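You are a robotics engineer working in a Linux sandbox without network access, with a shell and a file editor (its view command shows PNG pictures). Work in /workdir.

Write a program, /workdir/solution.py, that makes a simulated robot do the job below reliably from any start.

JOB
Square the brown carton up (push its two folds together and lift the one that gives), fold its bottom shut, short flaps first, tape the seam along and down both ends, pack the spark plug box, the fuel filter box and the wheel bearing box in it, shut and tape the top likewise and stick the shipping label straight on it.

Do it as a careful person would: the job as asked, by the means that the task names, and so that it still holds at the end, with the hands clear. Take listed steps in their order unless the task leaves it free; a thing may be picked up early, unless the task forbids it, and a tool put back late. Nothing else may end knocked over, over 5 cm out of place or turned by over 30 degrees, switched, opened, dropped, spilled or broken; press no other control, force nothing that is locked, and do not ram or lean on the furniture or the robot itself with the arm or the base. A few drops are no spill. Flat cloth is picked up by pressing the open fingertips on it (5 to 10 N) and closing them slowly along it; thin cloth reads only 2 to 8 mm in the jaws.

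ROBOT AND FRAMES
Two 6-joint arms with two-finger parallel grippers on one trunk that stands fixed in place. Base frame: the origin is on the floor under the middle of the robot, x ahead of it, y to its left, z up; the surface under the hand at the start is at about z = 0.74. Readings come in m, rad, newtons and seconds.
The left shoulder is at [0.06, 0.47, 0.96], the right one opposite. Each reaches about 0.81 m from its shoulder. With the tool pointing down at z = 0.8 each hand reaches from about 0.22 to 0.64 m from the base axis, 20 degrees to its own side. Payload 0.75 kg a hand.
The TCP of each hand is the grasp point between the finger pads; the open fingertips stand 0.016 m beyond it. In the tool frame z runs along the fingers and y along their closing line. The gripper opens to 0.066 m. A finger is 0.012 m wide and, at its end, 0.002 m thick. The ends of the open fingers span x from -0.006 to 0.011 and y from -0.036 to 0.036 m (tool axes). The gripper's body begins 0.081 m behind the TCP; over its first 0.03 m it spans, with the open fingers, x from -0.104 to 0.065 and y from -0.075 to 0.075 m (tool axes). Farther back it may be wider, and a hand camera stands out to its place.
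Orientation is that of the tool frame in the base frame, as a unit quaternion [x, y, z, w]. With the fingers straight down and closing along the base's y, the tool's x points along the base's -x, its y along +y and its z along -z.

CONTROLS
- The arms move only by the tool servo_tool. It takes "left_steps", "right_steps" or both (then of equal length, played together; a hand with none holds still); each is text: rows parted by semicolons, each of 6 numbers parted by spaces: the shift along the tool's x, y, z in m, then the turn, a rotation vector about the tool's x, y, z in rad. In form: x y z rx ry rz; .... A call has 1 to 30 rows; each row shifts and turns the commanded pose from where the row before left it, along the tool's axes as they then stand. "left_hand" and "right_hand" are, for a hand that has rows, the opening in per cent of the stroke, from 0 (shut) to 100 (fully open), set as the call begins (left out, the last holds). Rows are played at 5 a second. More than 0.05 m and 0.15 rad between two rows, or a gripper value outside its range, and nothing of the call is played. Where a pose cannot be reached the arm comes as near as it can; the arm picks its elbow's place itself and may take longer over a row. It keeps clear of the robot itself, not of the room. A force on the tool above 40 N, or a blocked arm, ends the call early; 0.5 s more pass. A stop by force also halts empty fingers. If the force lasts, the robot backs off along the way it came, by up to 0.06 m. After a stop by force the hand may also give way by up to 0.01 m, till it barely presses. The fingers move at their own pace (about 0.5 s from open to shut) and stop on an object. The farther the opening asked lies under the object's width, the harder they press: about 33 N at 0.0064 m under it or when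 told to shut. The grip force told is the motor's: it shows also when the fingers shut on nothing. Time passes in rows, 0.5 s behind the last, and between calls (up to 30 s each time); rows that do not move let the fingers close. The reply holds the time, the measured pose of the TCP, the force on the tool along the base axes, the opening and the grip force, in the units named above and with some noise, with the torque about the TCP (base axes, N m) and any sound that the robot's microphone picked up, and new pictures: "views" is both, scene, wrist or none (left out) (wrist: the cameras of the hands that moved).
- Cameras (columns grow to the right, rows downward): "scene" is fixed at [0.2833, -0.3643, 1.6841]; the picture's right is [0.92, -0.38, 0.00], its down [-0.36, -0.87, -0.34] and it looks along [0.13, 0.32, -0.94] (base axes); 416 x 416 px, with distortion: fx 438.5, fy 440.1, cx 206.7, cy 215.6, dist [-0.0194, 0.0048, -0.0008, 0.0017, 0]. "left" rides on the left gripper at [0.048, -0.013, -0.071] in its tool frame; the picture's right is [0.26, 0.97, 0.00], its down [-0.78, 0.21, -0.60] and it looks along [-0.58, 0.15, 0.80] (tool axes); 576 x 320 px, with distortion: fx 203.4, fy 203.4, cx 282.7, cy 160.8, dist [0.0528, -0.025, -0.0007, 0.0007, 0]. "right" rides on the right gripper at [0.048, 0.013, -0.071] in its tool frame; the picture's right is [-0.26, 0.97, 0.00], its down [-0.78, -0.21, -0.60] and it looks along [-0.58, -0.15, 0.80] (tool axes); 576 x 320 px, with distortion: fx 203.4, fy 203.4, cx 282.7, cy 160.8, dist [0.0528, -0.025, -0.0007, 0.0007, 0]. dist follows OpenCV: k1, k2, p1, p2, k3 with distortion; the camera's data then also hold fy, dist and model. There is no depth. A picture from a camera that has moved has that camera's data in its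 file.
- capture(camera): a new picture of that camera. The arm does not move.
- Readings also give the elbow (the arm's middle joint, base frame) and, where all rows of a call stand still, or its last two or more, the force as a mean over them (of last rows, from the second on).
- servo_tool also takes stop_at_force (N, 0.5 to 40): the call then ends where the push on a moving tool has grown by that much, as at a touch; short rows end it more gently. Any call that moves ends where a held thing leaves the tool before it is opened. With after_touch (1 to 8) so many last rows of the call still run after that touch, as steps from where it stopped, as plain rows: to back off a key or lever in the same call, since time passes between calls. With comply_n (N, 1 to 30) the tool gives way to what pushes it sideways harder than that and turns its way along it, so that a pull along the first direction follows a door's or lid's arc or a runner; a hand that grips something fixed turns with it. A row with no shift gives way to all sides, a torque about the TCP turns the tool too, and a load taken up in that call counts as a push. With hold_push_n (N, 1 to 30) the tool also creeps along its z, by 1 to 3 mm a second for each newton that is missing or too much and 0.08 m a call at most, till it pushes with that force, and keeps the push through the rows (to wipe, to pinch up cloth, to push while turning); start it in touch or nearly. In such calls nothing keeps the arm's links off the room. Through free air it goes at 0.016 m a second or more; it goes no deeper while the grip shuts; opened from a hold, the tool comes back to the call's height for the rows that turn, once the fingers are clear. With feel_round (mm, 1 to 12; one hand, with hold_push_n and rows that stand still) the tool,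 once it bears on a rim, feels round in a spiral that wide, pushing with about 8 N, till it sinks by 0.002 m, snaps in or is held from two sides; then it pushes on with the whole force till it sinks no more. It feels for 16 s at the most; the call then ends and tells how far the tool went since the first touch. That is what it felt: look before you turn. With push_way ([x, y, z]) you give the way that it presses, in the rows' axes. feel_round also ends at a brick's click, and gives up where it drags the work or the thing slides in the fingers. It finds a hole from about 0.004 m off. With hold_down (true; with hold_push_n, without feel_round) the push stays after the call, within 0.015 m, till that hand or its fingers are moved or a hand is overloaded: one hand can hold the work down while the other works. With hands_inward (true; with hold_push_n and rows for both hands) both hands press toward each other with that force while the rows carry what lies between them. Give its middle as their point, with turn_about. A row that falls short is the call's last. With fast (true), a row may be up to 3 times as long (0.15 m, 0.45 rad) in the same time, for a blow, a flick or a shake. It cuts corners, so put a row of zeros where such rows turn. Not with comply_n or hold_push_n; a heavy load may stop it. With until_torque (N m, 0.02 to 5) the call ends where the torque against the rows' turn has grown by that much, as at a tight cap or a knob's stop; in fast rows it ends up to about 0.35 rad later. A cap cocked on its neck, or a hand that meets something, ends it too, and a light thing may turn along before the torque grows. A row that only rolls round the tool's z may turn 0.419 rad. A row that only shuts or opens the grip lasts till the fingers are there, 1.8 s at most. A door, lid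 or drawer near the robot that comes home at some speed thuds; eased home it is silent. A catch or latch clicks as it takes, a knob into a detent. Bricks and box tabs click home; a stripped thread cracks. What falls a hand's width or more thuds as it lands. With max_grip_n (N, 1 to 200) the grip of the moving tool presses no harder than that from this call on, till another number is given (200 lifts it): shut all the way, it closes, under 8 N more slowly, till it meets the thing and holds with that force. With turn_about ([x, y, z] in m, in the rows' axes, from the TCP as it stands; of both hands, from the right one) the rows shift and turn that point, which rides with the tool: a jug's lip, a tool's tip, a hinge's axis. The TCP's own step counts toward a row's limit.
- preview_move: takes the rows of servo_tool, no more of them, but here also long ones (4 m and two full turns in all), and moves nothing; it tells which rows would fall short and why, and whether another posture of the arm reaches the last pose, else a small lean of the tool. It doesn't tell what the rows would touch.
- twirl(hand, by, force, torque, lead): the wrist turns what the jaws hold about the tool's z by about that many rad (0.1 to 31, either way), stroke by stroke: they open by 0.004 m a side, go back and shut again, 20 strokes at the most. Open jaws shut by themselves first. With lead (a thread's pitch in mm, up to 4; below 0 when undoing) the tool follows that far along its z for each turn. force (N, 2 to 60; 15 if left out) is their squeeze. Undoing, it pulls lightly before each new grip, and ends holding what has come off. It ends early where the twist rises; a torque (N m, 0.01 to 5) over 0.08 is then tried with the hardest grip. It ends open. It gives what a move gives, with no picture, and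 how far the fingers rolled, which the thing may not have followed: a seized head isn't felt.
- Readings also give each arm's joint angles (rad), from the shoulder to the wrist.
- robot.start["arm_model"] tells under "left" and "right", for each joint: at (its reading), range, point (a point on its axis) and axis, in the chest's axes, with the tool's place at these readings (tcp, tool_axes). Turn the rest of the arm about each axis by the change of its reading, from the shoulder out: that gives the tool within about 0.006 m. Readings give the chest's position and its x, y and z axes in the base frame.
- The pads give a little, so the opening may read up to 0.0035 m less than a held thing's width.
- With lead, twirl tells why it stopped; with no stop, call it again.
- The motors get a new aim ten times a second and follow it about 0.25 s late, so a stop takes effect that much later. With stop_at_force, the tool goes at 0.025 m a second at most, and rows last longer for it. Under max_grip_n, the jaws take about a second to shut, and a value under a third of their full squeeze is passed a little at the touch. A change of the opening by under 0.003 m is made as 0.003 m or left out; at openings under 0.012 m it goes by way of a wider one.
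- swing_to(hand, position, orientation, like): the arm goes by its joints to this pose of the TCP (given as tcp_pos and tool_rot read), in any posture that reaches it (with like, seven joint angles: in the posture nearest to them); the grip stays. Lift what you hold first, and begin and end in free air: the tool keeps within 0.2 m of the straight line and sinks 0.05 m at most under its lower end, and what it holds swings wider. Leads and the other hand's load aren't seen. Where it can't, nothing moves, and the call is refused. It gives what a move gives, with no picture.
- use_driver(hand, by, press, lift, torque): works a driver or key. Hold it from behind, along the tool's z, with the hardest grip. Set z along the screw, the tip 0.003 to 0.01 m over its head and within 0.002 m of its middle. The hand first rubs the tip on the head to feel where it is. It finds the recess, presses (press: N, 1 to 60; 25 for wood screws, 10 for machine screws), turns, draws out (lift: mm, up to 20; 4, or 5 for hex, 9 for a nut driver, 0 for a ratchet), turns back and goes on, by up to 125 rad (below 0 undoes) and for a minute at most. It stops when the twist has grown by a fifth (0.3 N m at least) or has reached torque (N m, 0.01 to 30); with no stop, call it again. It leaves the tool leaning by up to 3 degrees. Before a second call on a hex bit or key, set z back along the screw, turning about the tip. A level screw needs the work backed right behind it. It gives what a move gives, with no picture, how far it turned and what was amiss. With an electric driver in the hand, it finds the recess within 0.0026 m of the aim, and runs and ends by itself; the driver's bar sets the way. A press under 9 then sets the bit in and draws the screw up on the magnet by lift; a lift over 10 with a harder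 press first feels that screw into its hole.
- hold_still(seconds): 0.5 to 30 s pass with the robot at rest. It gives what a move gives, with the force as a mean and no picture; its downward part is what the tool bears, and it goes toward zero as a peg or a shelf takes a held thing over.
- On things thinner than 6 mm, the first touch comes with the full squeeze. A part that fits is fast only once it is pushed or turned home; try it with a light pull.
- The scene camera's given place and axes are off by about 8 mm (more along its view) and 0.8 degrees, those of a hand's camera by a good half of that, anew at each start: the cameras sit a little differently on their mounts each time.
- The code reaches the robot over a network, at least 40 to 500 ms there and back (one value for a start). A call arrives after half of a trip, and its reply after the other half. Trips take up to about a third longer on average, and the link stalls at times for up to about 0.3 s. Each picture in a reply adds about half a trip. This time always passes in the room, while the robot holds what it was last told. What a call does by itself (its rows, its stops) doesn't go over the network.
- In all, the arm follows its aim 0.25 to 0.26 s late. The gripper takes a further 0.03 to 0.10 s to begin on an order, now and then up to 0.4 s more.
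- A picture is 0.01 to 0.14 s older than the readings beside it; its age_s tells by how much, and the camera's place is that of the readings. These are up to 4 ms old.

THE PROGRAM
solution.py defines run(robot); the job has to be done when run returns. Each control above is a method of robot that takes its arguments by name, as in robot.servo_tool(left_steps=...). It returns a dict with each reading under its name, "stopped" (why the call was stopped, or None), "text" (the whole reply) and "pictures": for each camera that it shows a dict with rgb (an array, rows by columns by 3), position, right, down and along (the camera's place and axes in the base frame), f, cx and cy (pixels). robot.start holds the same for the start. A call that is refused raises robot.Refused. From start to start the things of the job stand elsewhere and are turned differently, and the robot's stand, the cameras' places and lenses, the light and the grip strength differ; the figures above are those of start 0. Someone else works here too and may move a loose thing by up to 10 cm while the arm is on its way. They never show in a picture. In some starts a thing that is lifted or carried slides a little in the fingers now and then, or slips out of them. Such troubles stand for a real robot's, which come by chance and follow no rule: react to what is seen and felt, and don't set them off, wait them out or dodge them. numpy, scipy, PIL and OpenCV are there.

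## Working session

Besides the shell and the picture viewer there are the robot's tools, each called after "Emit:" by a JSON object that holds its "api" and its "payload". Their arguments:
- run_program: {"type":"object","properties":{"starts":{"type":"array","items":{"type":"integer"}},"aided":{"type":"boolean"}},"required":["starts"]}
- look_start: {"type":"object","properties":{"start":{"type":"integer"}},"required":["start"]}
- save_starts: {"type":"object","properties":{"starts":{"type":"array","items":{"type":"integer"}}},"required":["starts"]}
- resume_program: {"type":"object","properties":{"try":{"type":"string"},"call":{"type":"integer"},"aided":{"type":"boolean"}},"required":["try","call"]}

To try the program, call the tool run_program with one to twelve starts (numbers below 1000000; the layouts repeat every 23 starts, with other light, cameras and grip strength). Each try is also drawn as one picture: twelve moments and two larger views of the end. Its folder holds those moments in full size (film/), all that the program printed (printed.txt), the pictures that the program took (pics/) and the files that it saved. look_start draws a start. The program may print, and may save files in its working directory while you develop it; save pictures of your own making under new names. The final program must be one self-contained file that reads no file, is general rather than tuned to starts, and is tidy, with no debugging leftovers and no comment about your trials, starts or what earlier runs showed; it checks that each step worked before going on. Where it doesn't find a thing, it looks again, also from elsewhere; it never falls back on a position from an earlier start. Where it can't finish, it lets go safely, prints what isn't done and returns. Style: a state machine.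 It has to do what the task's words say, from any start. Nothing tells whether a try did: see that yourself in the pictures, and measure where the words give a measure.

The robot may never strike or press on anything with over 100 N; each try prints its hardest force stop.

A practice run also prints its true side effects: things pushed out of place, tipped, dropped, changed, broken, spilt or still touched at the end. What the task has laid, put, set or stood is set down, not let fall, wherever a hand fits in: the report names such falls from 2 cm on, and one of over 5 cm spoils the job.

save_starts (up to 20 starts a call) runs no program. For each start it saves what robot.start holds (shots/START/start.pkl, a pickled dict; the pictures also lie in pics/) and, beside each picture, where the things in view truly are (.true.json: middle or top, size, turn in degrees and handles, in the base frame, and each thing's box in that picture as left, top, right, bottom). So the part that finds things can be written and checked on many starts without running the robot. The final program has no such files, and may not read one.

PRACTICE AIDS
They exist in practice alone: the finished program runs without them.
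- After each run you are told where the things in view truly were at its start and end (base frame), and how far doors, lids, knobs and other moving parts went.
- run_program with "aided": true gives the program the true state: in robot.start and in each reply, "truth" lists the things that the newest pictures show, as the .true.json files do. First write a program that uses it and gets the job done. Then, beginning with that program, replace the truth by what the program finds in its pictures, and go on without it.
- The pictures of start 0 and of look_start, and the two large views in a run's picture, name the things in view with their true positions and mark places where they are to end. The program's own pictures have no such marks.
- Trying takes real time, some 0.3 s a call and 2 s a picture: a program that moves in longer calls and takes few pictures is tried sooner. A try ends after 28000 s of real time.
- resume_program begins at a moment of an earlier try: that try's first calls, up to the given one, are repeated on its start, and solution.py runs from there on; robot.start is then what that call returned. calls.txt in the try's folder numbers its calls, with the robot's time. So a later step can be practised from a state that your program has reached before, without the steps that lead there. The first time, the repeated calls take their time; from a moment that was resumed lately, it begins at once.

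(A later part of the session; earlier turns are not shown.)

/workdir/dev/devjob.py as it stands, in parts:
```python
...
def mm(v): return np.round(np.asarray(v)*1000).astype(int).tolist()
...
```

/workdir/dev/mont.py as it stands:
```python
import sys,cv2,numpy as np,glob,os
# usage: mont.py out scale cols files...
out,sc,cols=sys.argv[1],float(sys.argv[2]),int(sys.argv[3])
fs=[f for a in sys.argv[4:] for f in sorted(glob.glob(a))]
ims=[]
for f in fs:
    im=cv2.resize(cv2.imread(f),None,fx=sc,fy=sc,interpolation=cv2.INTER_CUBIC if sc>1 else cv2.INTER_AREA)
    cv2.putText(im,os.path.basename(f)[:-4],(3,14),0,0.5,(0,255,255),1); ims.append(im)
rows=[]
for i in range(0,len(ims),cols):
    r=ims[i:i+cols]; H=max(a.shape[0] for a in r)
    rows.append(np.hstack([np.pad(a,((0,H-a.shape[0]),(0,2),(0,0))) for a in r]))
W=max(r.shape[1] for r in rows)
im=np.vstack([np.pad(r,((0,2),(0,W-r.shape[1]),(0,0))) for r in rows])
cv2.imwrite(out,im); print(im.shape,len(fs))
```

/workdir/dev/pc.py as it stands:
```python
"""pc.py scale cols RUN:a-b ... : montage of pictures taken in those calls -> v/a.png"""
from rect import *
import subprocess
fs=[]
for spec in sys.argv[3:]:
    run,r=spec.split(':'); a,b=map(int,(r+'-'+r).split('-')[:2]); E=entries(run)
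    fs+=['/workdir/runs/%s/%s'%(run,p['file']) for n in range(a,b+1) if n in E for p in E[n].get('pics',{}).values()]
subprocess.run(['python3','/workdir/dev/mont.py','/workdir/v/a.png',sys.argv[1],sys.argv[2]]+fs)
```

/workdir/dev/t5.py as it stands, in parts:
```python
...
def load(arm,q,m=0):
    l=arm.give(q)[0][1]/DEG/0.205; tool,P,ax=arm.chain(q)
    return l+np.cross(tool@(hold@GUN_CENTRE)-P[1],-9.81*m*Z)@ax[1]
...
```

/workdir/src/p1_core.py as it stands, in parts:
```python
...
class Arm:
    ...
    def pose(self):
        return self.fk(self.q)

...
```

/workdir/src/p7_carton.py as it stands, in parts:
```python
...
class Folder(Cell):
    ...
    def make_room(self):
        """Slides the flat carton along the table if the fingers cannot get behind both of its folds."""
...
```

Emit:
{"api": "run_program", "payload": {"starts": [115,117,119,121,123,125,127,129,131,133,135,137], "aided": true}}

```text
start 115: the program ran to its end; ended at 958 s after 641 calls; force stops 0; side effects: none; picture: runs/123_start115/film.png
truly, at the start (base frame, m): spark plug box middle [0.336, -0.331, 0.759], turned -89.0 degrees; brown carton inside top [0.417, 0.08, 0.818], turned -82.0 degrees; fuel filter box middle [0.411, -0.354, 0.763], turned -89.0 degrees; wheel bearing box middle [0.414, -0.244, 0.758], turned -89.0 degrees; shipping label middle [0.541, -0.317, 0.821], turned -89.0 degrees; brown carton back bottom flap middle [0.393, -0.074, 0.751], turned to 0.0 degrees (shut 90.0, open 0.0); spares board middle [0.46, -0.298, 0.743], turned -89.0 degrees; brown carton back wall middle [0.481, -0.062, 0.751], turned to 178.0 degrees (shut 90.0, open 0.0); label feeder middle [0.567, -0.316, 0.783], turned -89.0 degrees; brown carton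 front bottom flap middle [0.373, 0.075, 0.742], turned to 0.0 degrees (shut 90.0, open 0.0); brown carton left bottom flap middle [0.372, 0.11, 0.748], turned to 0.0 degrees (shut 90.0, open 0.0); brown carton left wall middle [0.456, 0.121, 0.748], turned to 2.0 degrees (shut 90.0, open 0.0); brown carton back top flap middle [0.569, -0.051, 0.751], turned to 0.0 degrees (shut 90.0, open 0.0); brown carton left top flap middle [0.541, 0.132, 0.748], turned to 0.0 degrees (shut 90.0, open 0.0); brown carton front top flap middle [0.549, 0.098, 0.742], turned to 0.0 degrees (shut 90.0, open 0.0)
truly, at the end (base frame, m): brown carton middle [0.374, 0.117, 0.792], turned 42.0 degrees; shipping label middle [0.453, 0.034, 0.845], turned -47.0 degrees; red tape gun middle [0.5, 0.325, 0.775], turned -1.0 degrees; spares board middle [0.46, -0.298, 0.743], turned -89.0 degrees; tape gun board middle [0.503, 0.324, 0.743], turned -90.0 degrees
truly, parts that move: brown carton back bottom flap turns from 90 (shut) to 0 (open) degrees: 0 at the start, -39.2 to 90.3 on the way, 90 at the end; brown carton back wall turns from 90 (shut) to 0 (open) degrees: 178 at the start, 45 to 178 on the way, 91.4 at the end; brown carton front bottom flap turns from 90 (shut) to 0 (open) degrees: 0 at the start, -46.5 to 90.3 on the way, 90.1 at the end; brown carton left bottom flap turns from 90 (shut) to 0 (open) degrees: 0 at the start, 0 to 153.1 on the way, 89.9 at the end; brown carton left wall turns from 90 (shut) to 0 (open) degrees: 2 at the start, 2 to 135 on the way, 88.6 at the end; brown carton back top flap turns from 90 (shut) to 0 (open) degrees: 0 at the start, -114.7 to 90.3 on the way, 90.3 at the end; brown carton left top flap turns from 90 (shut) to 0 (open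) degrees: 0 at the start, 0 to 153 on the way, 90 at the end; brown carton front top flap turns from 90 (shut) to 0 (open) degrees: 0 at the start, -116.5 to 90.3 on the way, 90.3 at the end
The job is done.

start 117: the program ran to its end; ended at 1058 s after 635 calls; force stops 0; side effects: none; picture: runs/123_start117/film.png
truly, at the start (base frame, m): spark plug box middle [0.366, -0.309, 0.759], turned -91.0 degrees; brown carton inside top [0.421, 0.121, 0.818], turned -92.0 degrees; fuel filter box middle [0.44, -0.336, 0.763], turned -91.0 degrees; wheel bearing box middle [0.447, -0.226, 0.758], turned -91.0 degrees; shipping label middle [0.571, -0.303, 0.821], turned -91.0 degrees; brown carton left bottom flap middle [0.382, 0.157, 0.748], turned to 0.0 degrees (shut 90.0, open 0.0); brown carton front bottom flap middle [0.377, 0.122, 0.742], turned to 0.0 degrees (shut 90.0, open 0.0); brown carton left wall middle [0.467, 0.154, 0.748], turned to 2.0 degrees (shut 90.0, open 0.0); brown carton back bottom flap middle [0.371, -0.027, 0.751], turned to 0.0 degrees (shut 90.0, open 0.0); spares board middle [0.491, -0.282, 0.743], turned -91.0 degrees; brown carton right bottom flap middle [0.374, -0.063, 0.744], turned to -0.0 degrees (shut 90.0, open 0.0); brown carton back wall middle [0.46, -0.031, 0.751], turned to 178.0 degrees (shut 90.0, open 0.0); brown carton left top flap middle [0.552, 0.151, 0.748], turned to 0.0 degrees (shut 90.0, open 0.0); brown carton front top flap middle [0.555, 0.116, 0.742], turned to 0.0 degrees (shut 90.0, open 0.0); label feeder middle [0.597, -0.303, 0.783], turned -91.0 degrees; brown carton back top flap middle [0.549, -0.034, 0.751], turned to 0.0 degrees (shut 90.0, open 0.0)
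truly, at the end (base frame, m): brown carton middle [0.369, 0.122, 0.792], turned 43.0 degrees; shipping label middle [0.448, 0.042, 0.845], turned -47.0 degrees; red tape gun middle [0.551, 0.339, 0.775], turned 0.0 degrees
truly, parts that move: brown carton left bottom flap turns from 90 (shut) to 0 (open) degrees: 0 at the start, 0 to 154.3 on the way, 89.9 at the end; brown carton front bottom flap turns from 90 (shut) to 0 (open) degrees: 0 at the start, -42.8 to 90.3 on the way, 90.1 at the end; brown carton left wall turns from 90 (shut) to 0 (open) degrees: 2 at the start, 2 to 135 on the way, 87.4 at the end; brown carton back bottom flap turns from 90 (shut) to 0 (open) degrees: 0 at the start, -41.7 to 90.3 on the way, 90 at the end; brown carton right bottom flap turns from 90 (shut) to 0 (open) degrees: -0 at the start, -0 to 153.4 on the way, 89.8 at the end; brown carton back wall turns from 90 (shut) to 0 (open) degrees: 178 at the start, 45 to 178 on the way, 92.6 at the end; brown carton left top flap turns from 90 (shut) to 0 (open) degrees: 0 at the start, 0 to 152.4 on the way, 90 at the end; brown carton front top flap turns from 90 (shut) to 0 (open) degrees: 0 at the start, -114.8 to 90.3 on the way, 90.3 at the end
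The job is done.

start 119: the program ran to its end; ended at 251 s after 163 calls; force stops 0; side effects: none; picture: runs/123_start119/film.png
truly, at the start (base frame, m): spark plug box middle [0.299, -0.354, 0.759], turned -88.0 degrees; brown carton inside top [0.364, 0.077, 0.818], turned -67.0 degrees; fuel filter box middle [0.374, -0.377, 0.763], turned -88.0 degrees; wheel bearing box middle [0.376, -0.267, 0.758], turned -88.0 degrees; shipping label middle [0.503, -0.338, 0.821], turned -88.0 degrees; label feeder middle [0.529, -0.337, 0.783], turned -88.0 degrees; brown carton left bottom flap middle [0.314, 0.094, 0.748], turned to 0.0 degrees (shut 90.0, open 0.0); brown carton front bottom flap middle [0.323, 0.06, 0.742], turned to 0.0 degrees (shut 90.0, open 0.0); spares board middle [0.423, -0.32, 0.743], turned -88.0 degrees; brown carton left wall middle [0.392, 0.126, 0.748], turned to 2.0 degrees (shut 90.0, open 0.0); brown carton back bottom flap middle [0.381, -0.079, 0.751], turned to 0.0 degrees (shut 90.0, open 0.0); brown carton back wall middle [0.463, -0.045, 0.751], turned to 178.0 degrees (shut 90.0, open 0.0); brown carton left top flap middle [0.47, 0.159, 0.748], turned to 0.0 degrees (shut 90.0, open 0.0); brown carton front top flap middle [0.487, 0.128, 0.742], turned to 0.0 degrees (shut 90.0, open 0.0); brown carton right bottom flap middle [0.398, -0.11, 0.744], turned to -0.0 degrees (shut 90.0, open 0.0); brown carton right wall middle [0.476, -0.077, 0.744], turned to 2.0 degrees (shut 90.0, open 0.0)
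truly, at the end (base frame, m): brown carton middle [0.451, 0.137, 0.866], turned -30.0 degrees; spark plug box middle [0.299, -0.354, 0.759], turned -88.0 degrees; brown carton inside top [0.413, 0.07, 0.822], turned -30.0 degrees; fuel filter box middle [0.374, -0.377, 0.763], turned -88.0 degrees; wheel bearing box middle [0.376, -0.267, 0.758], turned -88.0 degrees; shipping label middle [0.503, -0.338, 0.821], turned -88.0 degrees; brown carton left top flap middle [0.396, 0.127, 0.951], turned to -0.3 degrees (shut 90.0, open 0.0); brown carton front top flap middle [0.451, 0.137, 0.955], turned to 0.3 degrees (shut 90.0, open 0.0); brown carton left wall middle [0.396, 0.127, 0.866], turned to 25.0 degrees (shut 90.0, open 0.0); brown carton left bottom flap middle [0.396, 0.127, 0.782], turned to 0.1 degrees (shut 90.0, open 0.0); brown carton back top flap middle [0.536, 0.011, 0.955], turned to -0.2 degrees (shut 90.0, open 0.0); brown carton front bottom flap middle [0.451, 0.137, 0.778], turned to 0.5 degrees (shut 90.0, open 0.0); brown carton back wall middle [0.536, 0.011, 0.866], turned to 155.0 degrees (shut 90.0, open 0.0); brown carton right top flap middle [0.591, 0.021, 0.951], turned to 0.3 degrees (shut 90.0, open 0.0); brown carton back bottom flap middle [0.536, 0.012, 0.778], turned to 1.4 degrees (shut 90.0, open 0.0); brown carton right wall middle [0.591, 0.021, 0.866], turned to 25.0 degrees (shut 90.0, open 0.0)
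truly, parts that move: brown carton left bottom flap turns from 90 (shut) to 0 (open) degrees: 0 at the start, 0 to 0.1 on the way, 0.1 at the end; brown carton front bottom flap turns from 90 (shut) to 0 (open) degrees: 0 at the start, 0 to 0.5 on the way, 0.5 at the end; brown carton left wall turns from 90 (shut) to 0 (open) degrees: 2 at the start, 2 to 46.2 on the way, 25 at the end; brown carton back bottom flap turns from 90 (shut) to 0 (open) degrees: 0 at the start, 0 to 1.4 on the way, 1.4 at the end; brown carton back wall turns from 90 (shut) to 0 (open) degrees: 178 at the start, 133.8 to 178 on the way, 155 at the end; brown carton left top flap turns from 90 (shut) to 0 (open) degrees: 0 at the start, -0.3 to 0.1 on the way, -0.3 at the end; brown carton front top flap turns from 90 (shut) to 0 (open) degrees: 0 at the start, 0 to 0.3 on the way, 0.3 at the end; brown carton right bottom flap turns from 90 (shut) to 0 (open) degrees: -0 at the start, -0 to 0.3 on the way, 0.3 at the end
In square: the carton did not open between the hands.
In square: the fold was not lifted.
In find_carton: the carton does not lie in any way that can be worked on.
In make_room: the right arm cannot reach [0.672 0.072 0.815].
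In find_carton: the carton does not lie in any way that can be worked on.
In find_carton: the carton does not lie in any way that can be worked on.
In find_carton: the carton does not lie in any way that can be worked on.
Not done: square the carton up; shut and tape its bottom; pack the spark plug box; pack the fuel filter box; pack the wheel bearing box; shut and tape its top; stick the label straight on it.

start 121: the program ran to its end; ended at 956 s after 621 calls; force stops 0; side effects: none; picture: runs/123_start121/film.png
truly, at the start (base frame, m): spark plug box middle [0.364, -0.306, 0.759], turned -89.0 degrees; brown carton inside top [0.425, 0.112, 0.819], turned -106.0 degrees; fuel filter box middle [0.44, -0.33, 0.763], turned -89.0 degrees; wheel bearing box middle [0.442, -0.22, 0.758], turned -89.0 degrees; shipping label middle [0.569, -0.292, 0.821], turned -89.0 degrees; spares board middle [0.489, -0.274, 0.743], turned -89.0 degrees; brown carton front bottom flap middle [0.383, 0.124, 0.742], turned to 0.2 degrees (shut 90.0, open 0.0); brown carton back bottom flap middle [0.342, -0.02, 0.751], turned to 0.0 degrees (shut 90.0, open 0.0); brown carton left bottom flap middle [0.397, 0.157, 0.748], turned to 0.0 degrees (shut 90.0, open 0.0); label feeder middle [0.595, -0.291, 0.783], turned -89.0 degrees; brown carton right bottom flap middle [0.336, -0.055, 0.745], turned to 0.0 degrees (shut 90.0, open 0.0); brown carton back wall middle [0.427, -0.045, 0.751], turned to 178.0 degrees (shut 90.0, open 0.0); brown carton left wall middle [0.478, 0.133, 0.749], turned to 2.0 degrees (shut 90.0, open 0.0); brown carton right wall middle [0.417, -0.079, 0.745], turned to 2.0 degrees (shut 90.0, open 0.0); brown carton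 right top flap middle [0.499, -0.102, 0.745], turned to 0.5 degrees (shut 90.0, open 0.0); brown carton left top flap middle [0.56, 0.109, 0.749], turned to 0.0 degrees (shut 90.0, open 0.0)
truly, at the end (base frame, m): brown carton middle [0.362, 0.126, 0.792], turned 43.0 degrees; shipping label middle [0.44, 0.042, 0.845], turned -46.0 degrees; red tape gun middle [0.485, 0.375, 0.775], turned 5.0 degrees; tape gun board middle [0.486, 0.374, 0.743], turned -85.0 degrees
truly, parts that move: brown carton front bottom flap turns from 90 (shut) to 0 (open) degrees: 0.2 at the start, -42.8 to 90.3 on the way, 90.1 at the end; brown carton back bottom flap turns from 90 (shut) to 0 (open) degrees: 0 at the start, -42.2 to 90.3 on the way, 90 at the end; brown carton left bottom flap turns from 90 (shut) to 0 (open) degrees: 0 at the start, 0 to 155.3 on the way, 89.9 at the end; brown carton right bottom flap turns from 90 (shut) to 0 (open) degrees: 0 at the start, 0 to 154.5 on the way, 89.8 at the end; brown carton back wall turns from 90 (shut) to 0 (open) degrees: 178 at the start, 45 to 178 on the way, 91.4 at the end; brown carton left wall turns from 90 (shut) to 0 (open) degrees: 2 at the start, 2 to 135 on the way, 88.6 at the end; brown carton right wall turns from 90 (shut) to 0 (open) degrees: 2 at the start, 2 to 135 on the way, 88.6 at the end; brown carton right top flap turns from 90 (shut) to 0 (open) degrees: 0.5 at the start, 0.4 to 154.1 on the way, 90 at the end
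The job is done.

start 123: the program ran to its end; ended at 842 s after 592 calls; force stops 0; side effects: none; picture: runs/123_start123/film.png
truly, at the start (base frame, m): spark plug box middle [0.349, -0.247, 0.759], turned -176.0 degrees; brown carton inside top [0.407, 0.082, 0.818], turned -98.0 degrees; fuel filter box middle [0.329, -0.324, 0.763], turned -176.0 degrees; wheel bearing box middle [0.439, -0.321, 0.758], turned -176.0 degrees; shipping label middle [0.372, -0.451, 0.821], turned -176.0 degrees; label feeder middle [0.374, -0.477, 0.783], turned -176.0 degrees; brown carton front bottom flap middle [0.363, 0.088, 0.742], turned to 0.0 degrees (shut 90.0, open 0.0); brown carton back bottom flap middle [0.343, -0.06, 0.751], turned to 0.0 degrees (shut 90.0, open 0.0); brown carton left bottom flap middle [0.371, 0.122, 0.748], turned to 0.0 degrees (shut 90.0, open 0.0); spares board middle [0.387, -0.37, 0.743], turned -176.0 degrees; brown carton back wall middle [0.431, -0.072, 0.751], turned to 178.0 degrees (shut 90.0, open 0.0); brown carton left wall middle [0.455, 0.111, 0.748], turned to 2.0 degrees (shut 90.0, open 0.0); brown carton right bottom flap middle [0.342, -0.096, 0.744], turned to -0.0 degrees (shut 90.0, open 0.0); brown carton right wall middle [0.426, -0.107, 0.744], turned to 2.0 degrees (shut 90.0, open 0.0); brown carton front top flap middle [0.539, 0.065, 0.742], turned to 0.0 degrees (shut 90.0, open 0.0); brown carton back top flap middle [0.519, -0.084, 0.751], turned to 0.0 degrees (shut 90.0, open 0.0)
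truly, at the end (base frame, m): brown carton middle [0.364, 0.121, 0.792], turned 44.0 degrees; shipping label middle [0.447, 0.047, 0.845], turned -46.0 degrees; label feeder middle [0.374, -0.477, 0.783], turned -176.0 degrees; spares board middle [0.387, -0.37, 0.743], turned -176.0 degrees; red tape gun middle [0.462, 0.33, 0.775], turned -6.0 degrees; tape gun board middle [0.464, 0.328, 0.743], turned -94.0 degrees
truly, parts that move: brown carton front bottom flap turns from 90 (shut) to 0 (open) degrees: 0 at the start, -43.4 to 90.3 on the way, 90.1 at the end; brown carton back bottom flap turns from 90 (shut) to 0 (open) degrees: 0 at the start, -44.3 to 90.3 on the way, 90.1 at the end; brown carton left bottom flap turns from 90 (shut) to 0 (open) degrees: 0 at the start, 0 to 154 on the way, 89.9 at the end; brown carton back wall turns from 90 (shut) to 0 (open) degrees: 178 at the start, 45 to 178 on the way, 92 at the end; brown carton left wall turns from 90 (shut) to 0 (open) degrees: 2 at the start, 2 to 135 on the way, 88 at the end; brown carton right bottom flap turns from 90 (shut) to 0 (open) degrees: -0 at the start, -0 to 153.1 on the way, 89.8 at the end; brown carton right wall turns from 90 (shut) to 0 (open) degrees: 2 at the start, 2 to 135 on the way, 88 at the end; brown carton front top flap turns from 90 (shut) to 0 (open) degrees: 0 at the start, -114.8 to 90.3 on the way, 90.3 at the end
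The job is done.

start 125: the program ran to its end; ended at 843 s after 581 calls; force stops 0; side effects: none; picture: runs/123_start125/film.png
truly, at the start (base frame, m): spark plug box middle [0.364, -0.362, 0.759], turned -92.0 degrees; brown carton inside top [0.395, 0.058, 0.818], turned -75.0 degrees; fuel filter box middle [0.438, -0.389, 0.763], turned -92.0 degrees; wheel bearing box middle [0.447, -0.28, 0.758], turned -92.0 degrees; shipping label middle [0.57, -0.359, 0.821], turned -92.0 degrees; brown carton left bottom flap middle [0.347, 0.082, 0.748], turned to 0.0 degrees (shut 90.0, open 0.0); brown carton front bottom flap middle [0.352, 0.047, 0.742], turned to 0.0 degrees (shut 90.0, open 0.0); brown carton back bottom flap middle [0.391, -0.098, 0.751], turned to 0.0 degrees (shut 90.0, open 0.0); brown carton left wall middle [0.429, 0.104, 0.748], turned to 2.0 degrees (shut 90.0, open 0.0); brown carton back wall middle [0.476, -0.075, 0.751], turned to 178.0 degrees (shut 90.0, open 0.0); spares board middle [0.49, -0.336, 0.743], turned -92.0 degrees; label feeder middle [0.596, -0.36, 0.783], turned -92.0 degrees; brown carton left top flap middle [0.511, 0.125, 0.748], turned to 0.0 degrees (shut 90.0, open 0.0); brown carton front top flap middle [0.524, 0.092, 0.742], turned to 0.0 degrees (shut 90.0, open 0.0); brown carton back top flap middle [0.562, -0.053, 0.751], turned to 0.0 degrees (shut 90.0, open 0.0)
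truly, at the end (base frame, m): brown carton middle [0.373, 0.118, 0.792], turned 42.0 degrees; shipping label middle [0.446, 0.034, 0.845], turned -47.0 degrees; red tape gun middle [0.488, 0.311, 0.775], turned 2.0 degrees; spares board middle [0.491, -0.336, 0.743], turned -92.0 degrees; tape gun board middle [0.492, 0.308, 0.743], turned -89.0 degrees
truly, parts that move: brown carton left bottom flap turns from 90 (shut) to 0 (open) degrees: 0 at the start, 0 to 153.7 on the way, 89.9 at the end; brown carton front bottom flap turns from 90 (shut) to 0 (open) degrees: 0 at the start, -41 to 90.3 on the way, 90.1 at the end; brown carton back bottom flap turns from 90 (shut) to 0 (open) degrees: 0 at the start, -43.6 to 90.3 on the way, 90.1 at the end; brown carton left wall turns from 90 (shut) to 0 (open) degrees: 2 at the start, 2 to 135 on the way, 88.9 at the end; brown carton back wall turns from 90 (shut) to 0 (open) degrees: 178 at the start, 45 to 178 on the way, 91.1 at the end; brown carton left top flap turns from 90 (shut) to 0 (open) degrees: 0 at the start, 0 to 153.2 on the way, 90 at the end; brown carton front top flap turns from 90 (shut) to 0 (open) degrees: 0 at the start, -115.5 to 90.3 on the way, 90.3 at the end; brown carton back top flap turns from 90 (shut) to 0 (open) degrees: 0 at the start, -113.2 to 90.3 on the way, 90.3 at the end
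The job is done.

start 127: the program ran to its end; ended at 992 s after 674 calls; force stops 0; side effects: none; picture: runs/123_start127/film.png
truly, at the start (base frame, m): spark plug box middle [0.286, -0.316, 0.759], turned -88.0 degrees; brown carton inside top [0.367, 0.108, 0.818], turned -84.0 degrees; fuel filter box middle [0.362, -0.338, 0.763], turned -88.0 degrees; wheel bearing box middle [0.363, -0.228, 0.758], turned -88.0 degrees; shipping label middle [0.491, -0.299, 0.821], turned -88.0 degrees; spares board middle [0.41, -0.281, 0.743], turned -88.0 degrees; label feeder middle [0.517, -0.298, 0.783], turned -88.0 degrees; brown carton left bottom flap middle [0.324, 0.139, 0.748], turned to 0.0 degrees (shut 90.0, open 0.0); brown carton front bottom flap middle [0.323, 0.103, 0.742], turned to 0.0 degrees (shut 90.0, open 0.0); brown carton left wall middle [0.408, 0.147, 0.748], turned to 2.0 degrees (shut 90.0, open 0.0); brown carton back bottom flap middle [0.339, -0.046, 0.751], turned to 0.0 degrees (shut 90.0, open 0.0); brown carton right bottom flap middle [0.346, -0.08, 0.744], turned to -0.0 degrees (shut 90.0, open 0.0); brown carton back wall middle [0.427, -0.037, 0.751], turned to 178.0 degrees (shut 90.0, open 0.0); brown carton left top flap middle [0.493, 0.156, 0.748], turned to 0.0 degrees (shut 90.0, open 0.0); brown carton front top flap middle [0.5, 0.122, 0.742], turned to 0.0 degrees (shut 90.0, open 0.0); brown carton back top flap middle [0.516, -0.028, 0.751], turned to 0.0 degrees (shut 90.0, open 0.0)
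truly, at the end (base frame, m): brown carton middle [0.368, 0.122, 0.792], turned 43.0 degrees; shipping label middle [0.444, 0.04, 0.845], turned -46.0 degrees; red tape gun middle [0.52, 0.351, 0.775], turned 11.0 degrees; spares board middle [0.411, -0.281, 0.743], turned -88.0 degrees; tape gun board middle [0.52, 0.353, 0.743], turned -80.0 degrees; label feeder middle [0.517, -0.297, 0.783], turned -88.0 degrees
truly, parts that move: brown carton left bottom flap turns from 90 (shut) to 0 (open) degrees: 0 at the start, 0 to 153.5 on the way, 89.9 at the end; brown carton front bottom flap turns from 90 (shut) to 0 (open) degrees: 0 at the start, -43.7 to 90.3 on the way, 90.1 at the end; brown carton left wall turns from 90 (shut) to 0 (open) degrees: 2 at the start, 2 to 135 on the way, 88.3 at the end; brown carton back bottom flap turns from 90 (shut) to 0 (open) degrees: 0 at the start, -44.9 to 90.3 on the way, 90 at the end; brown carton right bottom flap turns from 90 (shut) to 0 (open) degrees: -0 at the start, -0 to 152.7 on the way, 89.8 at the end; brown carton back wall turns from 90 (shut) to 0 (open) degrees: 178 at the start, 45 to 178 on the way, 91.7 at the end; brown carton left top flap turns from 90 (shut) to 0 (open) degrees: 0 at the start, 0 to 153.2 on the way, 90 at the end; brown carton front top flap turns from 90 (shut) to 0 (open) degrees: 0 at the start, -115.2 to 90.3 on the way, 90.3 at the end
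The job is done.

start 129: the program ran to its end; ended at 873 s after 584 calls; force stops 0; side effects: none; picture: runs/123_start129/film.png
truly, at the start (base frame, m): spark plug box middle [0.346, -0.32, 0.759], turned -92.0 degrees; brown carton inside top [0.421, 0.09, 0.818], turned -96.0 degrees; fuel filter box middle [0.42, -0.348, 0.763], turned -92.0 degrees; wheel bearing box middle [0.428, -0.238, 0.758], turned -92.0 degrees; shipping label middle [0.551, -0.316, 0.821], turned -92.0 degrees; spares board middle [0.471, -0.294, 0.743], turned -92.0 degrees; label feeder middle [0.577, -0.317, 0.783], turned -92.0 degrees; brown carton right wall middle [0.447, -0.098, 0.744], turned to 2.0 degrees (shut 90.0, open 0.0); brown carton right bottom flap middle [0.362, -0.09, 0.744], turned to -0.0 degrees (shut 90.0, open 0.0); brown carton back wall middle [0.45, -0.063, 0.751], turned to 178.0 degrees (shut 90.0, open 0.0); brown carton back top flap middle [0.539, -0.072, 0.751], turned to 0.0 degrees (shut 90.0, open 0.0); brown carton back bottom flap middle [0.362, -0.054, 0.751], turned to 0.0 degrees (shut 90.0, open 0.0); brown carton front bottom flap middle [0.377, 0.095, 0.742], turned to 0.0 degrees (shut 90.0, open 0.0); brown carton left bottom flap middle [0.385, 0.129, 0.748], turned to 0.0 degrees (shut 90.0, open 0.0); brown carton left wall middle [0.469, 0.121, 0.748], turned to 2.0 degrees (shut 90.0, open 0.0); carton leaflet middle [0.791, -0.071, 0.873], turned -95.0 degrees
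truly, at the end (base frame, m): brown carton middle [0.364, 0.121, 0.792], turned 43.0 degrees; shipping label middle [0.44, 0.039, 0.845], turned -46.0 degrees; red tape gun middle [0.495, 0.353, 0.775], turned 0.0 degrees; tape gun board middle [0.496, 0.352, 0.743], turned -90.0 degrees; spares board middle [0.472, -0.294, 0.743], turned -92.0 degrees
truly, parts that move: brown carton right wall turns from 90 (shut) to 0 (open) degrees: 2 at the start, 2 to 135 on the way, 88.2 at the end; brown carton right bottom flap turns from 90 (shut) to 0 (open) degrees: -0 at the start, -0 to 153.2 on the way, 89.7 at the end; brown carton back wall turns from 90 (shut) to 0 (open) degrees: 178 at the start, 45 to 178 on the way, 91.8 at the end; brown carton back top flap turns from 90 (shut) to 0 (open) degrees: 0 at the start, -113.7 to 90.3 on the way, 90.3 at the end; brown carton back bottom flap turns from 90 (shut) to 0 (open) degrees: 0 at the start, -42.8 to 90.3 on the way, 90 at the end; brown carton front bottom flap turns from 90 (shut) to 0 (open) degrees: 0 at the start, -42.8 to 90.3 on the way, 90.1 at the end; brown carton left bottom flap turns from 90 (shut) to 0 (open) degrees: 0 at the start, 0 to 153.5 on the way, 89.8 at the end; brown carton left wall turns from 90 (shut) to 0 (open) degrees: 2 at the start, 2 to 135 on the way, 88.2 at the end
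The job is done.

start 131: the program ran to its end; ended at 911 s after 639 calls; force stops 0; side effects: none; picture: runs/123_start131/film.png
truly, at the start (base frame, m): spark plug box middle [0.36, -0.302, 0.759], turned -90.0 degrees; brown carton inside top [0.443, 0.101, 0.818], turned -92.0 degrees; fuel filter box middle [0.436, -0.327, 0.763], turned -90.0 degrees; wheel bearing box middle [0.44, -0.217, 0.758], turned -90.0 degrees; shipping label middle [0.565, -0.292, 0.821], turned -90.0 degrees; brown carton back bottom flap middle [0.394, -0.047, 0.751], turned to 0.0 degrees (shut 90.0, open 0.0); brown carton front bottom flap middle [0.399, 0.103, 0.742], turned to 0.0 degrees (shut 90.0, open 0.0); brown carton left bottom flap middle [0.404, 0.138, 0.748], turned to 0.0 degrees (shut 90.0, open 0.0); brown carton back wall middle [0.483, -0.05, 0.751], turned to 178.0 degrees (shut 90.0, open 0.0); spares board middle [0.485, -0.272, 0.743], turned -90.0 degrees; brown carton left wall middle [0.489, 0.135, 0.748], turned to 2.0 degrees (shut 90.0, open 0.0); brown carton back top flap middle [0.572, -0.053, 0.751], turned to 0.0 degrees (shut 90.0, open 0.0); label feeder middle [0.591, -0.292, 0.783], turned -90.0 degrees; brown carton left top flap middle [0.574, 0.132, 0.748], turned to 0.0 degrees (shut 90.0, open 0.0); brown carton front top flap middle [0.577, 0.096, 0.742], turned to 0.0 degrees (shut 90.0, open 0.0); red tape gun middle [0.48, 0.329, 0.775], turned -4.0 degrees
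truly, at the end (base frame, m): brown carton middle [0.371, 0.12, 0.792], turned 43.0 degrees; shipping label middle [0.45, 0.039, 0.845], turned -47.0 degrees; red tape gun middle [0.479, 0.327, 0.775], turned -4.0 degrees; tape gun board middle [0.482, 0.329, 0.743], turned -94.0 degrees; spares board middle [0.486, -0.272, 0.743], turned -90.0 degrees
truly, parts that move: brown carton back bottom flap turns from 90 (shut) to 0 (open) degrees: 0 at the start, -42.7 to 90.3 on the way, 90.2 at the end; brown carton front bottom flap turns from 90 (shut) to 0 (open) degrees: 0 at the start, -44.4 to 90.3 on the way, 90.1 at the end; brown carton left bottom flap turns from 90 (shut) to 0 (open) degrees: 0 at the start, 0 to 153.5 on the way, 89.9 at the end; brown carton back wall turns from 90 (shut) to 0 (open) degrees: 178 at the start, 45 to 178 on the way, 92.2 at the end; brown carton left wall turns from 90 (shut) to 0 (open) degrees: 2 at the start, 2 to 135 on the way, 87.8 at the end; brown carton back top flap turns from 90 (shut) to 0 (open) degrees: 0 at the start, -114 to 90.3 on the way, 90.3 at the end; brown carton left top flap turns from 90 (shut) to 0 (open) degrees: 0 at the start, 0 to 153 on the way, 90 at the end; brown carton front top flap turns from 90 (shut) to 0 (open) degrees: 0 at the start, -115.4 to 90.3 on the way, 90.3 at the end
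The job is done.

start 133: the program ran to its end; ended at 983 s after 669 calls; force stops 0; side effects: none; picture: runs/123_start133/film.png
truly, at the start (base frame, m): spark plug box middle [0.295, -0.321, 0.759], turned -88.0 degrees; brown carton inside top [0.361, 0.114, 0.818], turned -102.0 degrees; fuel filter box middle [0.371, -0.343, 0.763], turned -88.0 degrees; wheel bearing box middle [0.371, -0.232, 0.758], turned -88.0 degrees; shipping label middle [0.499, -0.302, 0.821], turned -88.0 degrees; spares board middle [0.418, -0.285, 0.743], turned -88.0 degrees; label feeder middle [0.525, -0.301, 0.783], turned -88.0 degrees; brown carton front bottom flap middle [0.318, 0.123, 0.742], turned to 0.0 degrees (shut 90.0, open 0.0); brown carton left bottom flap middle [0.329, 0.157, 0.748], turned to 0.0 degrees (shut 90.0, open 0.0); brown carton back bottom flap middle [0.286, -0.023, 0.751], turned to 0.0 degrees (shut 90.0, open 0.0); brown carton left wall middle [0.412, 0.139, 0.748], turned to 2.0 degrees (shut 90.0, open 0.0); brown carton back wall middle [0.373, -0.042, 0.751], turned to 178.0 degrees (shut 90.0, open 0.0); brown carton right wall middle [0.365, -0.077, 0.744], turned to 2.0 degrees (shut 90.0, open 0.0); brown carton front top flap middle [0.491, 0.086, 0.742], turned to 0.0 degrees (shut 90.0, open 0.0); brown carton left top flap middle [0.495, 0.121, 0.748], turned to 0.0 degrees (shut 90.0, open 0.0); brown carton back top flap middle [0.46, -0.061, 0.751], turned to 0.0 degrees (shut 90.0, open 0.0)
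truly, at the end (base frame, m): brown carton middle [0.364, 0.122, 0.792], turned 42.0 degrees; shipping label middle [0.447, 0.039, 0.845], turned -48.0 degrees; spares board middle [0.419, -0.285, 0.743], turned -88.0 degrees; red tape gun middle [0.501, 0.343, 0.775], turned 0.0 degrees; tape gun board middle [0.502, 0.344, 0.743], turned -88.0 degrees; label feeder middle [0.526, -0.301, 0.783], turned -88.0 degrees
truly, parts that move: brown carton front bottom flap turns from 90 (shut) to 0 (open) degrees: 0 at the start, -43.2 to 90.3 on the way, 90.1 at the end; brown carton left bottom flap turns from 90 (shut) to 0 (open) degrees: 0 at the start, 0 to 153.3 on the way, 89.9 at the end; brown carton back bottom flap turns from 90 (shut) to 0 (open) degrees: 0 at the start, -42.4 to 90.3 on the way, 90 at the end; brown carton left wall turns from 90 (shut) to 0 (open) degrees: 2 at the start, 2 to 135 on the way, 87.4 at the end; brown carton back wall turns from 90 (shut) to 0 (open) degrees: 178 at the start, 45 to 178 on the way, 92.6 at the end; brown carton right wall turns from 90 (shut) to 0 (open) degrees: 2 at the start, 2 to 135 on the way, 87.4 at the end; brown carton front top flap turns from 90 (shut) to 0 (open) degrees: 0 at the start, -113.2 to 90.3 on the way, 90.3 at the end; brown carton left top flap turns from 90 (shut) to 0 (open) degrees: 0 at the start, 0 to 152.7 on the way, 90 at the end
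In pack: the move was stopped: stopped in row 1 (right hand): the held thing left the tool; the commanded pose is now the measured one.
The job is done.

start 135: the program ran to its end; ended at 1208 s after 843 calls; force stops 0; side effects: none; picture: runs/123_start135/film.png
truly, at the start (base frame, m): spark plug box middle [0.355, -0.325, 0.759], turned -90.0 degrees; brown carton inside top [0.42, 0.105, 0.818], turned -90.0 degrees; fuel filter box middle [0.43, -0.35, 0.763], turned -90.0 degrees; wheel bearing box middle [0.435, -0.24, 0.758], turned -90.0 degrees; shipping label middle [0.56, -0.315, 0.821], turned -90.0 degrees; brown carton left bottom flap middle [0.38, 0.14, 0.748], turned to 0.0 degrees (shut 90.0, open 0.0); brown carton front bottom flap middle [0.376, 0.105, 0.742], turned to 0.0 degrees (shut 90.0, open 0.0); brown carton back bottom flap middle [0.376, -0.045, 0.751], turned to 0.0 degrees (shut 90.0, open 0.0); brown carton left wall middle [0.465, 0.14, 0.748], turned to 2.0 degrees (shut 90.0, open 0.0); brown carton back wall middle [0.465, -0.045, 0.751], turned to 178.0 degrees (shut 90.0, open 0.0); spares board middle [0.48, -0.295, 0.743], turned -90.0 degrees; brown carton left top flap middle [0.55, 0.14, 0.748], turned to 0.0 degrees (shut 90.0, open 0.0); brown carton front top flap middle [0.554, 0.105, 0.742], turned to 0.0 degrees (shut 90.0, open 0.0); brown carton back top flap middle [0.554, -0.045, 0.751], turned to 0.0 degrees (shut 90.0, open 0.0); label feeder middle [0.586, -0.315, 0.783], turned -90.0 degrees; red tape gun middle [0.479, 0.34, 0.775], turned 0.0 degrees
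truly, at the end (base frame, m): brown carton middle [0.373, 0.118, 0.792], turned 42.0 degrees; shipping label middle [0.56, -0.315, 0.821], turned -90.0 degrees; red tape gun middle [0.473, 0.335, 0.775], turned -3.0 degrees; tape gun board middle [0.48, 0.34, 0.743], turned -90.0 degrees; spares board middle [0.48, -0.295, 0.743], turned -90.0 degrees
truly, parts that move: brown carton left bottom flap turns from 90 (shut) to 0 (open) degrees: 0 at the start, -0.9 to 154.4 on the way, 89.9 at the end; brown carton front bottom flap turns from 90 (shut) to 0 (open) degrees: 0 at the start, -44.1 to 90.3 on the way, 90.1 at the end; brown carton back bottom flap turns from 90 (shut) to 0 (open) degrees: 0 at the start, -42.2 to 90.3 on the way, 90.1 at the end; brown carton left wall turns from 90 (shut) to 0 (open) degrees: 2 at the start, 2 to 135 on the way, 87.9 at the end; brown carton back wall turns from 90 (shut) to 0 (open) degrees: 178 at the start, 45 to 178 on the way, 92.1 at the end; brown carton left top flap turns from 90 (shut) to 0 (open) degrees: 0 at the start, -0.6 to 152.7 on the way, 90 at the end; brown carton front top flap turns from 90 (shut) to 0 (open) degrees: 0 at the start, -113 to 90.3 on the way, 90.3 at the end; brown carton back top flap turns from 90 (shut) to 0 (open) degrees: 0 at the start, -115 to 90.3 on the way, 90.3 at the end
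In square: the carton did not open between the hands.
In square: the carton did not open between the hands.
In fetch_label: the label is not where it was seen.
In fetch_label: the label is not where it was seen.
In fetch_label: the label is not where it was seen.
In fetch_label: the label is not where it was seen.
Giving up after 4 tries at fetch_label.
Not done: stick the label straight on it.

start 137: the program ran to its end; ended at 957 s after 654 calls; force stops 0; side effects: none; picture: runs/123_start137/film.png
truly, at the start (base frame, m): spark plug box middle [0.355, -0.325, 0.759], turned -90.0 degrees; brown carton inside top [0.42, 0.105, 0.818], turned -90.0 degrees; fuel filter box middle [0.43, -0.35, 0.763], turned -90.0 degrees; wheel bearing box middle [0.435, -0.24, 0.758], turned -90.0 degrees; shipping label middle [0.56, -0.315, 0.821], turned -90.0 degrees; label feeder middle [0.586, -0.315, 0.783], turned -90.0 degrees; spares board middle [0.48, -0.295, 0.743], turned -90.0 degrees; brown carton back bottom flap middle [0.376, -0.045, 0.751], turned to 0.0 degrees (shut 90.0, open 0.0); brown carton front bottom flap middle [0.376, 0.105, 0.742], turned to 0.0 degrees (shut 90.0, open 0.0); brown carton left bottom flap middle [0.38, 0.14, 0.748], turned to 0.0 degrees (shut 90.0, open 0.0); brown carton right bottom flap middle [0.38, -0.08, 0.744], turned to -0.0 degrees (shut 90.0, open 0.0); brown carton back wall middle [0.465, -0.045, 0.751], turned to 178.0 degrees (shut 90.0, open 0.0); brown carton left wall middle [0.465, 0.14, 0.748], turned to 2.0 degrees (shut 90.0, open 0.0); brown carton right wall middle [0.465, -0.08, 0.744], turned to 2.0 degrees (shut 90.0, open 0.0); washing tub middle [0.67, -0.565,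 0.79], turned 180.0 degrees; beige work shorts middle [0.685, -0.562, 0.777], its own corners (two of the hem, then the upper outer ends) [[0.696, -0.514, 0.745], [0.578, -0.519, 0.745], [0.564, -0.628, 0.747], [0.714, -0.654, 0.747]], the middle of its top edge [0.609, -0.583, 0.745], 18% lying open
truly, at the end (base frame, m): brown carton middle [0.375, 0.122, 0.792], turned 42.0 degrees; shipping label middle [0.451, 0.037, 0.845], turned -47.0 degrees; red tape gun middle [0.472, 0.338, 0.775], turned 0.0 degrees; tape gun board middle [0.48, 0.34, 0.743], turned -90.0 degrees; spares board middle [0.48, -0.295, 0.743], turned -90.0 degrees
truly, parts that move: brown carton back bottom flap turns from 90 (shut) to 0 (open) degrees: 0 at the start, -42.8 to 90.3 on the way, 90 at the end; brown carton front bottom flap turns from 90 (shut) to 0 (open) degrees: 0 at the start, -43.8 to 90.3 on the way, 90.1 at the end; brown carton left bottom flap turns from 90 (shut) to 0 (open) degrees: 0 at the start, -0.1 to 153.4 on the way, 89.9 at the end; brown carton right bottom flap turns from 90 (shut) to 0 (open) degrees: -0 at the start, -0 to 152.5 on the way, 89.8 at the end; brown carton back wall turns from 90 (shut) to 0 (open) degrees: 178 at the start, 45 to 178 on the way, 90.7 at the end; brown carton left wall turns from 90 (shut) to 0 (open) degrees: 2 at the start, 2 to 135 on the way, 89.3 at the end; brown carton right wall turns from 90 (shut) to 0 (open) degrees: 2 at the start, 2 to 135 on the way, 89.3 at the end; brown carton back top flap turns from 90 (shut) to 0 (open) degrees: 0 at the start, -114.7 to 90.3 on the way, 90.3 at the end
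The job is done.
```

```bash
cd /workdir; grep -v "stops so" runs/123_start119/log.txt | cut -c1-200 | sed -E 's/, /,/g' | head -40; echo; grep -v "stops so" runs/123_start135/log.txt | sed -n '/== fetch_label/,$p' | cut -c1-150 | sed -E 's/, /,/g' | head -16
```

```text
== take_stock bottom call 0 t0
== make_room bottom call 44 t69
== square bottom call 44 t69
 53 fit flat c ok v3 0.82/174 d3,0.3 [442,23,740] h22.0 TRUE [405,94,742] y-67
 62 exp the fold was not lifte: l[-2,-1,0] F[-11,24,-4] r[5,-2,1] F[10,-24,-5]
 63 exp the carton did not ope: l[0,-4,1] F[8,-6,-5] r[-12,17,0] F[0,2,-6]
TROUBLE square bottom call 63 the carton did not open between the hands ['p7_carton.py",line 133,in square','p1_core.py",line 482,in expect']
TRUE [434,18,746] h-67.3 s85.5  rise1/-3
== find_carton bottom call 72 t120
== make_room bottom call 77 t127
== square bottom call 77 t127
 86 fit flat c ok v3 0.78/174 d3,0.5 [442,17,740] h22.2 TRUE [405,88,742] y-67
 94 exp the fingers slid over : l[-1,-1,0] F[-14,28,-3] r[6,-3,2] F[16,-22,0]
 95 exp the fold was not lifte: l[-1,-4,2] F[-12,25,-3] r[7,-3,7] F[23,-15,-3]
TROUBLE square bottom call 95 the fold was not lifted ['p7_carton.py",line 128,in square','p1_core.py",line 482,in expect']
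TRUE [438,16,758] h-66.2 s76.3  rise2/-12
== find_carton bottom call 104 t165
  #105 heard: thud
TROUBLE find_carton bottom call 108 the carton does not lie in any way that can be worked on ['p7_carton.py",line 235,in find_carton']
TRUE [493,52,866] h-54.0 s62.4 
== find_carton bottom call 116 t180
== make_room bottom call 121 t189
TROUBLE make_room bottom call 121 the right arm cannot reach [0.672 0.072 0.815] ['p7_carton.py",line 86,in make_room','p5_cell.py",line 208,in approach','p1_core.py",line 227,in posture']
TRUE [494,74,866] h-28.5 s62.5 
== find_carton bottom call 130 t203
TROUBLE find_carton bottom call 134 the carton does not lie in any way that can be worked on ['p7_carton.py",line 235,in find_carton']
TRUE [494,74,866] h-28.5 s62.5 
== find_carton bottom call 143 t222
TROUBLE find_carton bottom call 147 the carton does not lie in any way that can be worked on ['p7_carton.py",line 235,in find_carton']
TRUE [494,74,866] h-28.5 s62.5 
== find_carton bottom call 156 t242
TROUBLE find_carton bottom call 160 the carton does not lie in any way that can be worked on ['p7_carton.py",line 235,in find_carton']
TRUE [494,74,866] h-28.5 s62.5 
END t247 wall 238 calls 163 undone 6

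== fetch_label top call 662 t1030
 667 fit label ok v2 0.76/17 d16,2.8 [782,-141,821] h2.0 TRUE [560,-315,821] y-90
 675 fit label ok v2 0.58/38 d9,0.5 [774,-139,821] h1.5 TRUE [560,-315,821] y-90
 679 fit label NO v2 0.34/38 d5,0.6 [771,-134,821] h2.1 TRUE [560,-315,821] y-90
 684 fit label ok v2 0.83/23 d9,0.8 [782,-143,821] h0.7 TRUE [560,-315,821] y-90
 691 fit label ok v2 0.45/42 d10,1.2 [772,-145,821] h1.9 TRUE [560,-315,821] y-90
 695 fit label NO v2 0.37/38 d0,0.8 [772,-144,821] h2.7 TRUE [560,-315,821] y-90
 700 fit label ok v2 0.86/21 d10,0.5 [782,-144,821] h1.5 TRUE [560,-315,821] y-90
TROUBLE fetch_label top call 700 the label is not where it was seen ['p8_job.py",line 360,in fetch_label','p5_cell.py",line 219,in approach']
TRUE [426,62,792] h41.7 s2.2 Bt90 Ft90 Lt90 Rt90
== fetch_label top call 709 t1082
 714 fit label ok v2 0.82/22 d0,0.2 [782,-143,821] h1.7 TRUE [560,-315,821] y-90
 720 fit label ok v2 0.56/41 d9,0.5 [773,-145,821] h2.2 TRUE [560,-315,821] y-90
 724 fit label ok v2 0.60/42 d10,0.4 [773,-134,821] h1.8 TRUE [560,-315,821] y-90
 729 fit label NO v2 0.40/40 d1,0.6 [772,-133,821] h2.4 TRUE [560,-315,821] y-90
 734 fit label ok v2 0.80/20 d13,0.3 [782,-142,821] h1.5 TRUE [560,-315,821] y-90
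```

```bash
cd /workdir; for d in runs/1{07,08,16,20,23}_start*; do s=$(grep -v "stops so" $d/log.txt | awk '/^== /{st=$2} st=="square" && /exp |TROUBLE/{print}' | sed -E 's/, /,/g; s/TROUBLE square bottom call [0-9]+ (.{20}).*/TR[\1]/; s/exp the carton did not ope:/open/; s/exp the fold was not lifte:/lift/; s/exp the fingers slid over :/slid/; s/ F\[[^]]*\]//g' | tr '\n' ' '); [ -n "$s" ] && echo "$(basename $d | sed s/_start/:/)($(( $(basename $d | sed s/.*start//) % 23 ))) $s"; done | cut -c1-260
```

```text
107:0(0)  60 slid l[-1,1,-2] r[4,-2,5]  61 lift l[-1,-1,-2] r[5,-1,6] 
107:10(10)  60 lift l[1,-1,-1] r[5,-2,5] 
107:4(4)  62 lift l[0,0,0] r[5,-1,5] 
107:6(6)  54 exp a hand is held up by s: l[2,1,1] r[3,4,4]  61 slid l[0,5,-2] r[0,3,4] 
108:26(3)  63 open l[-2,-4,-1] r[-7,13,4] TR[the carton did not o] 
108:28(5)  63 open l[-5,-6,-2] r[-8,12,4] TR[the carton did not o] 
108:34(11)  60 slid l[1,2,-1] r[5,-1,6] 
108:38(15)  82 slid l[0,3,-2] r[5,-2,3]  83 lift l[0,1,-3] r[5,-2,3] 
116:70(1) TR[the move was stopped] 
116:74(5)  63 open l[-5,-6,-1] r[-8,12,3] TR[the carton did not o] 
116:80(11)  61 slid l[0,1,-2] r[5,-2,3]  62 lift l[1,0,-2] r[4,-3,4] 
116:82(13)  62 lift l[3,3,-2] r[1,3,6] 
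116:87(18)  62 lift l[2,4,-3] r[0,0,1] 
116:89(20)  61 lift l[0,1,-2] r[3,1,5] 
120:101(9)  60 slid l[2,3,-2] r[2,2,5]  61 lift l[2,3,-2] r[2,3,6] 
120:102(10)  60 lift l[0,1,-1] r[4,-2,5]  61 open l[-2,1,-2] r[5,-10,3]  62 open l[-2,15,-16] r[15,-23,4] TR[the carton did not o]  110 lift l[-1,0,-1] r[4,-3,3] 
120:104(12)  75 exp a hand is held up by s: l[-3,0,-1] r[-4,-5,-3] 
120:107(15)  103 slid l[-2,0,-2] r[3,-4,3]  104 lift l[-1,-1,-2] r[4,-3,3] 
120:108(16)  59 slid l[2,4,-3] r[4,-1,4]  60 lift l[3,3,-2] r[3,0,4] 
120:109(17)  63 open l[-4,-6,-2] r[-7,13,3] TR[the carton did not o]  94 slid l[-1,2,-1] r[6,0,6]  95 lift l[-1,0,0] r[5,-1,4] 
120:92(0)  60 slid l[-1,0,-1] r[4,-3,4]  61 lift l[0,0,-1] r[5,-3,5] 
120:94(2)  61 open l[-6,-9,-2] r[-6,11,5] TR[the carton did not o]  92 open l[0,2,-2] r[3,-8,2]  93 open l[4,22,-15] r[9,-16,4] TR[the carton did not o] 
120:96(4)  62 lift l[-1,0,0] r[6,1,6] 
120:98(6)  59 slid l[1,6,-4] r[2,4,5]  60 lift l[1,5,-3] r[1,4,3] 
123:115(0)  61 lift l[-1,-1,-2] r[3,-2,5] 
123:119(4)  62 lift l[-2,-1,0] r[5,-2,1]  63 open l[0,-4,1] r[-12,17,0] TR[the carton did not o]  94 slid l[-1,-1,0] r[6,-3,2]  95 lift l[-1,-4,2] r[7,-3,7] TR[the fold was not lif] 
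123:121(6)  61 slid l[4,5,-1] r[0,4,6]  62 lift l[4,4,-1] r[0,4,3] 
123:125(10)  59 lift l[1,0,-1] r[3,-2,4] 
123:129(14)  54 exp a hand is held up by s: l[-5,3,-3] r[-1,1,1]  64 open l[0,-2,7] r[1,-1,0] 
123:133(18)  62 lift l[1,4,-3] r[-2,-2,0] 
123:135(20)  60 open l[-1,5,-3] r[4,-8,2]  61 open l[2,24,-15] r[11,-17,5] TR[the carton did not o]  114 open l[-4,-8,-1] r[-6,14,6] TR[the carton did not o] 
```

```bash
cd /workdir/dev; python3 pc.py 0.62 3 123_start119:64-66 123_start119:96-98 123_start119:106-108; python3 - <<'E'
from rect import *
j,n=pickle.load(open(glob.glob('/workdir/runs/123_start135/ck_*make_room.pkl')[0],'rb'))
for t in j.things: print(t.name,mm(t.pose.p),round(t.pose.yaw/DEG),end='; ')
E
grep -v "stops so" ../runs/123_start135/log.txt | head -5 | cut -c1-150
```

```text
(780, 978, 3) 9
table [700, 0, 640] 0; stand [0, 0, 740] 0; shoulder [30, 470, 830] 0; shoulder [30, -470, 830] 0; board [477, 342, 740] 0; board [481, -291, 740] 0; flat carton [439, 63, 740] 1; tub [700, -620, 740] 0; leaflet [688, -25, 740] 0; tape gun [618, 292, 775] 0; label [767, -143, 821] 5; spark plug box [356, -322, 759] 91; fuel filter box [431, -346, 763] -89; wheel bearing box [435, -236, 758] 91; feeder [792, -140, 745] 5; == take_stock bottom call 0 t0
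== make_room bottom call 44 t61
== square bottom call 44 t61
 53 fit flat c ok v3 0.76/176 d1,0.0 [462, 34, 740] h0.3 TRUE [465, 105, 742] y-90
 60 exp the carton did not ope: l[-1, 5, -3] F[3, 7, -2] r[4, -8, 2] F[-2, -15, -4]
```

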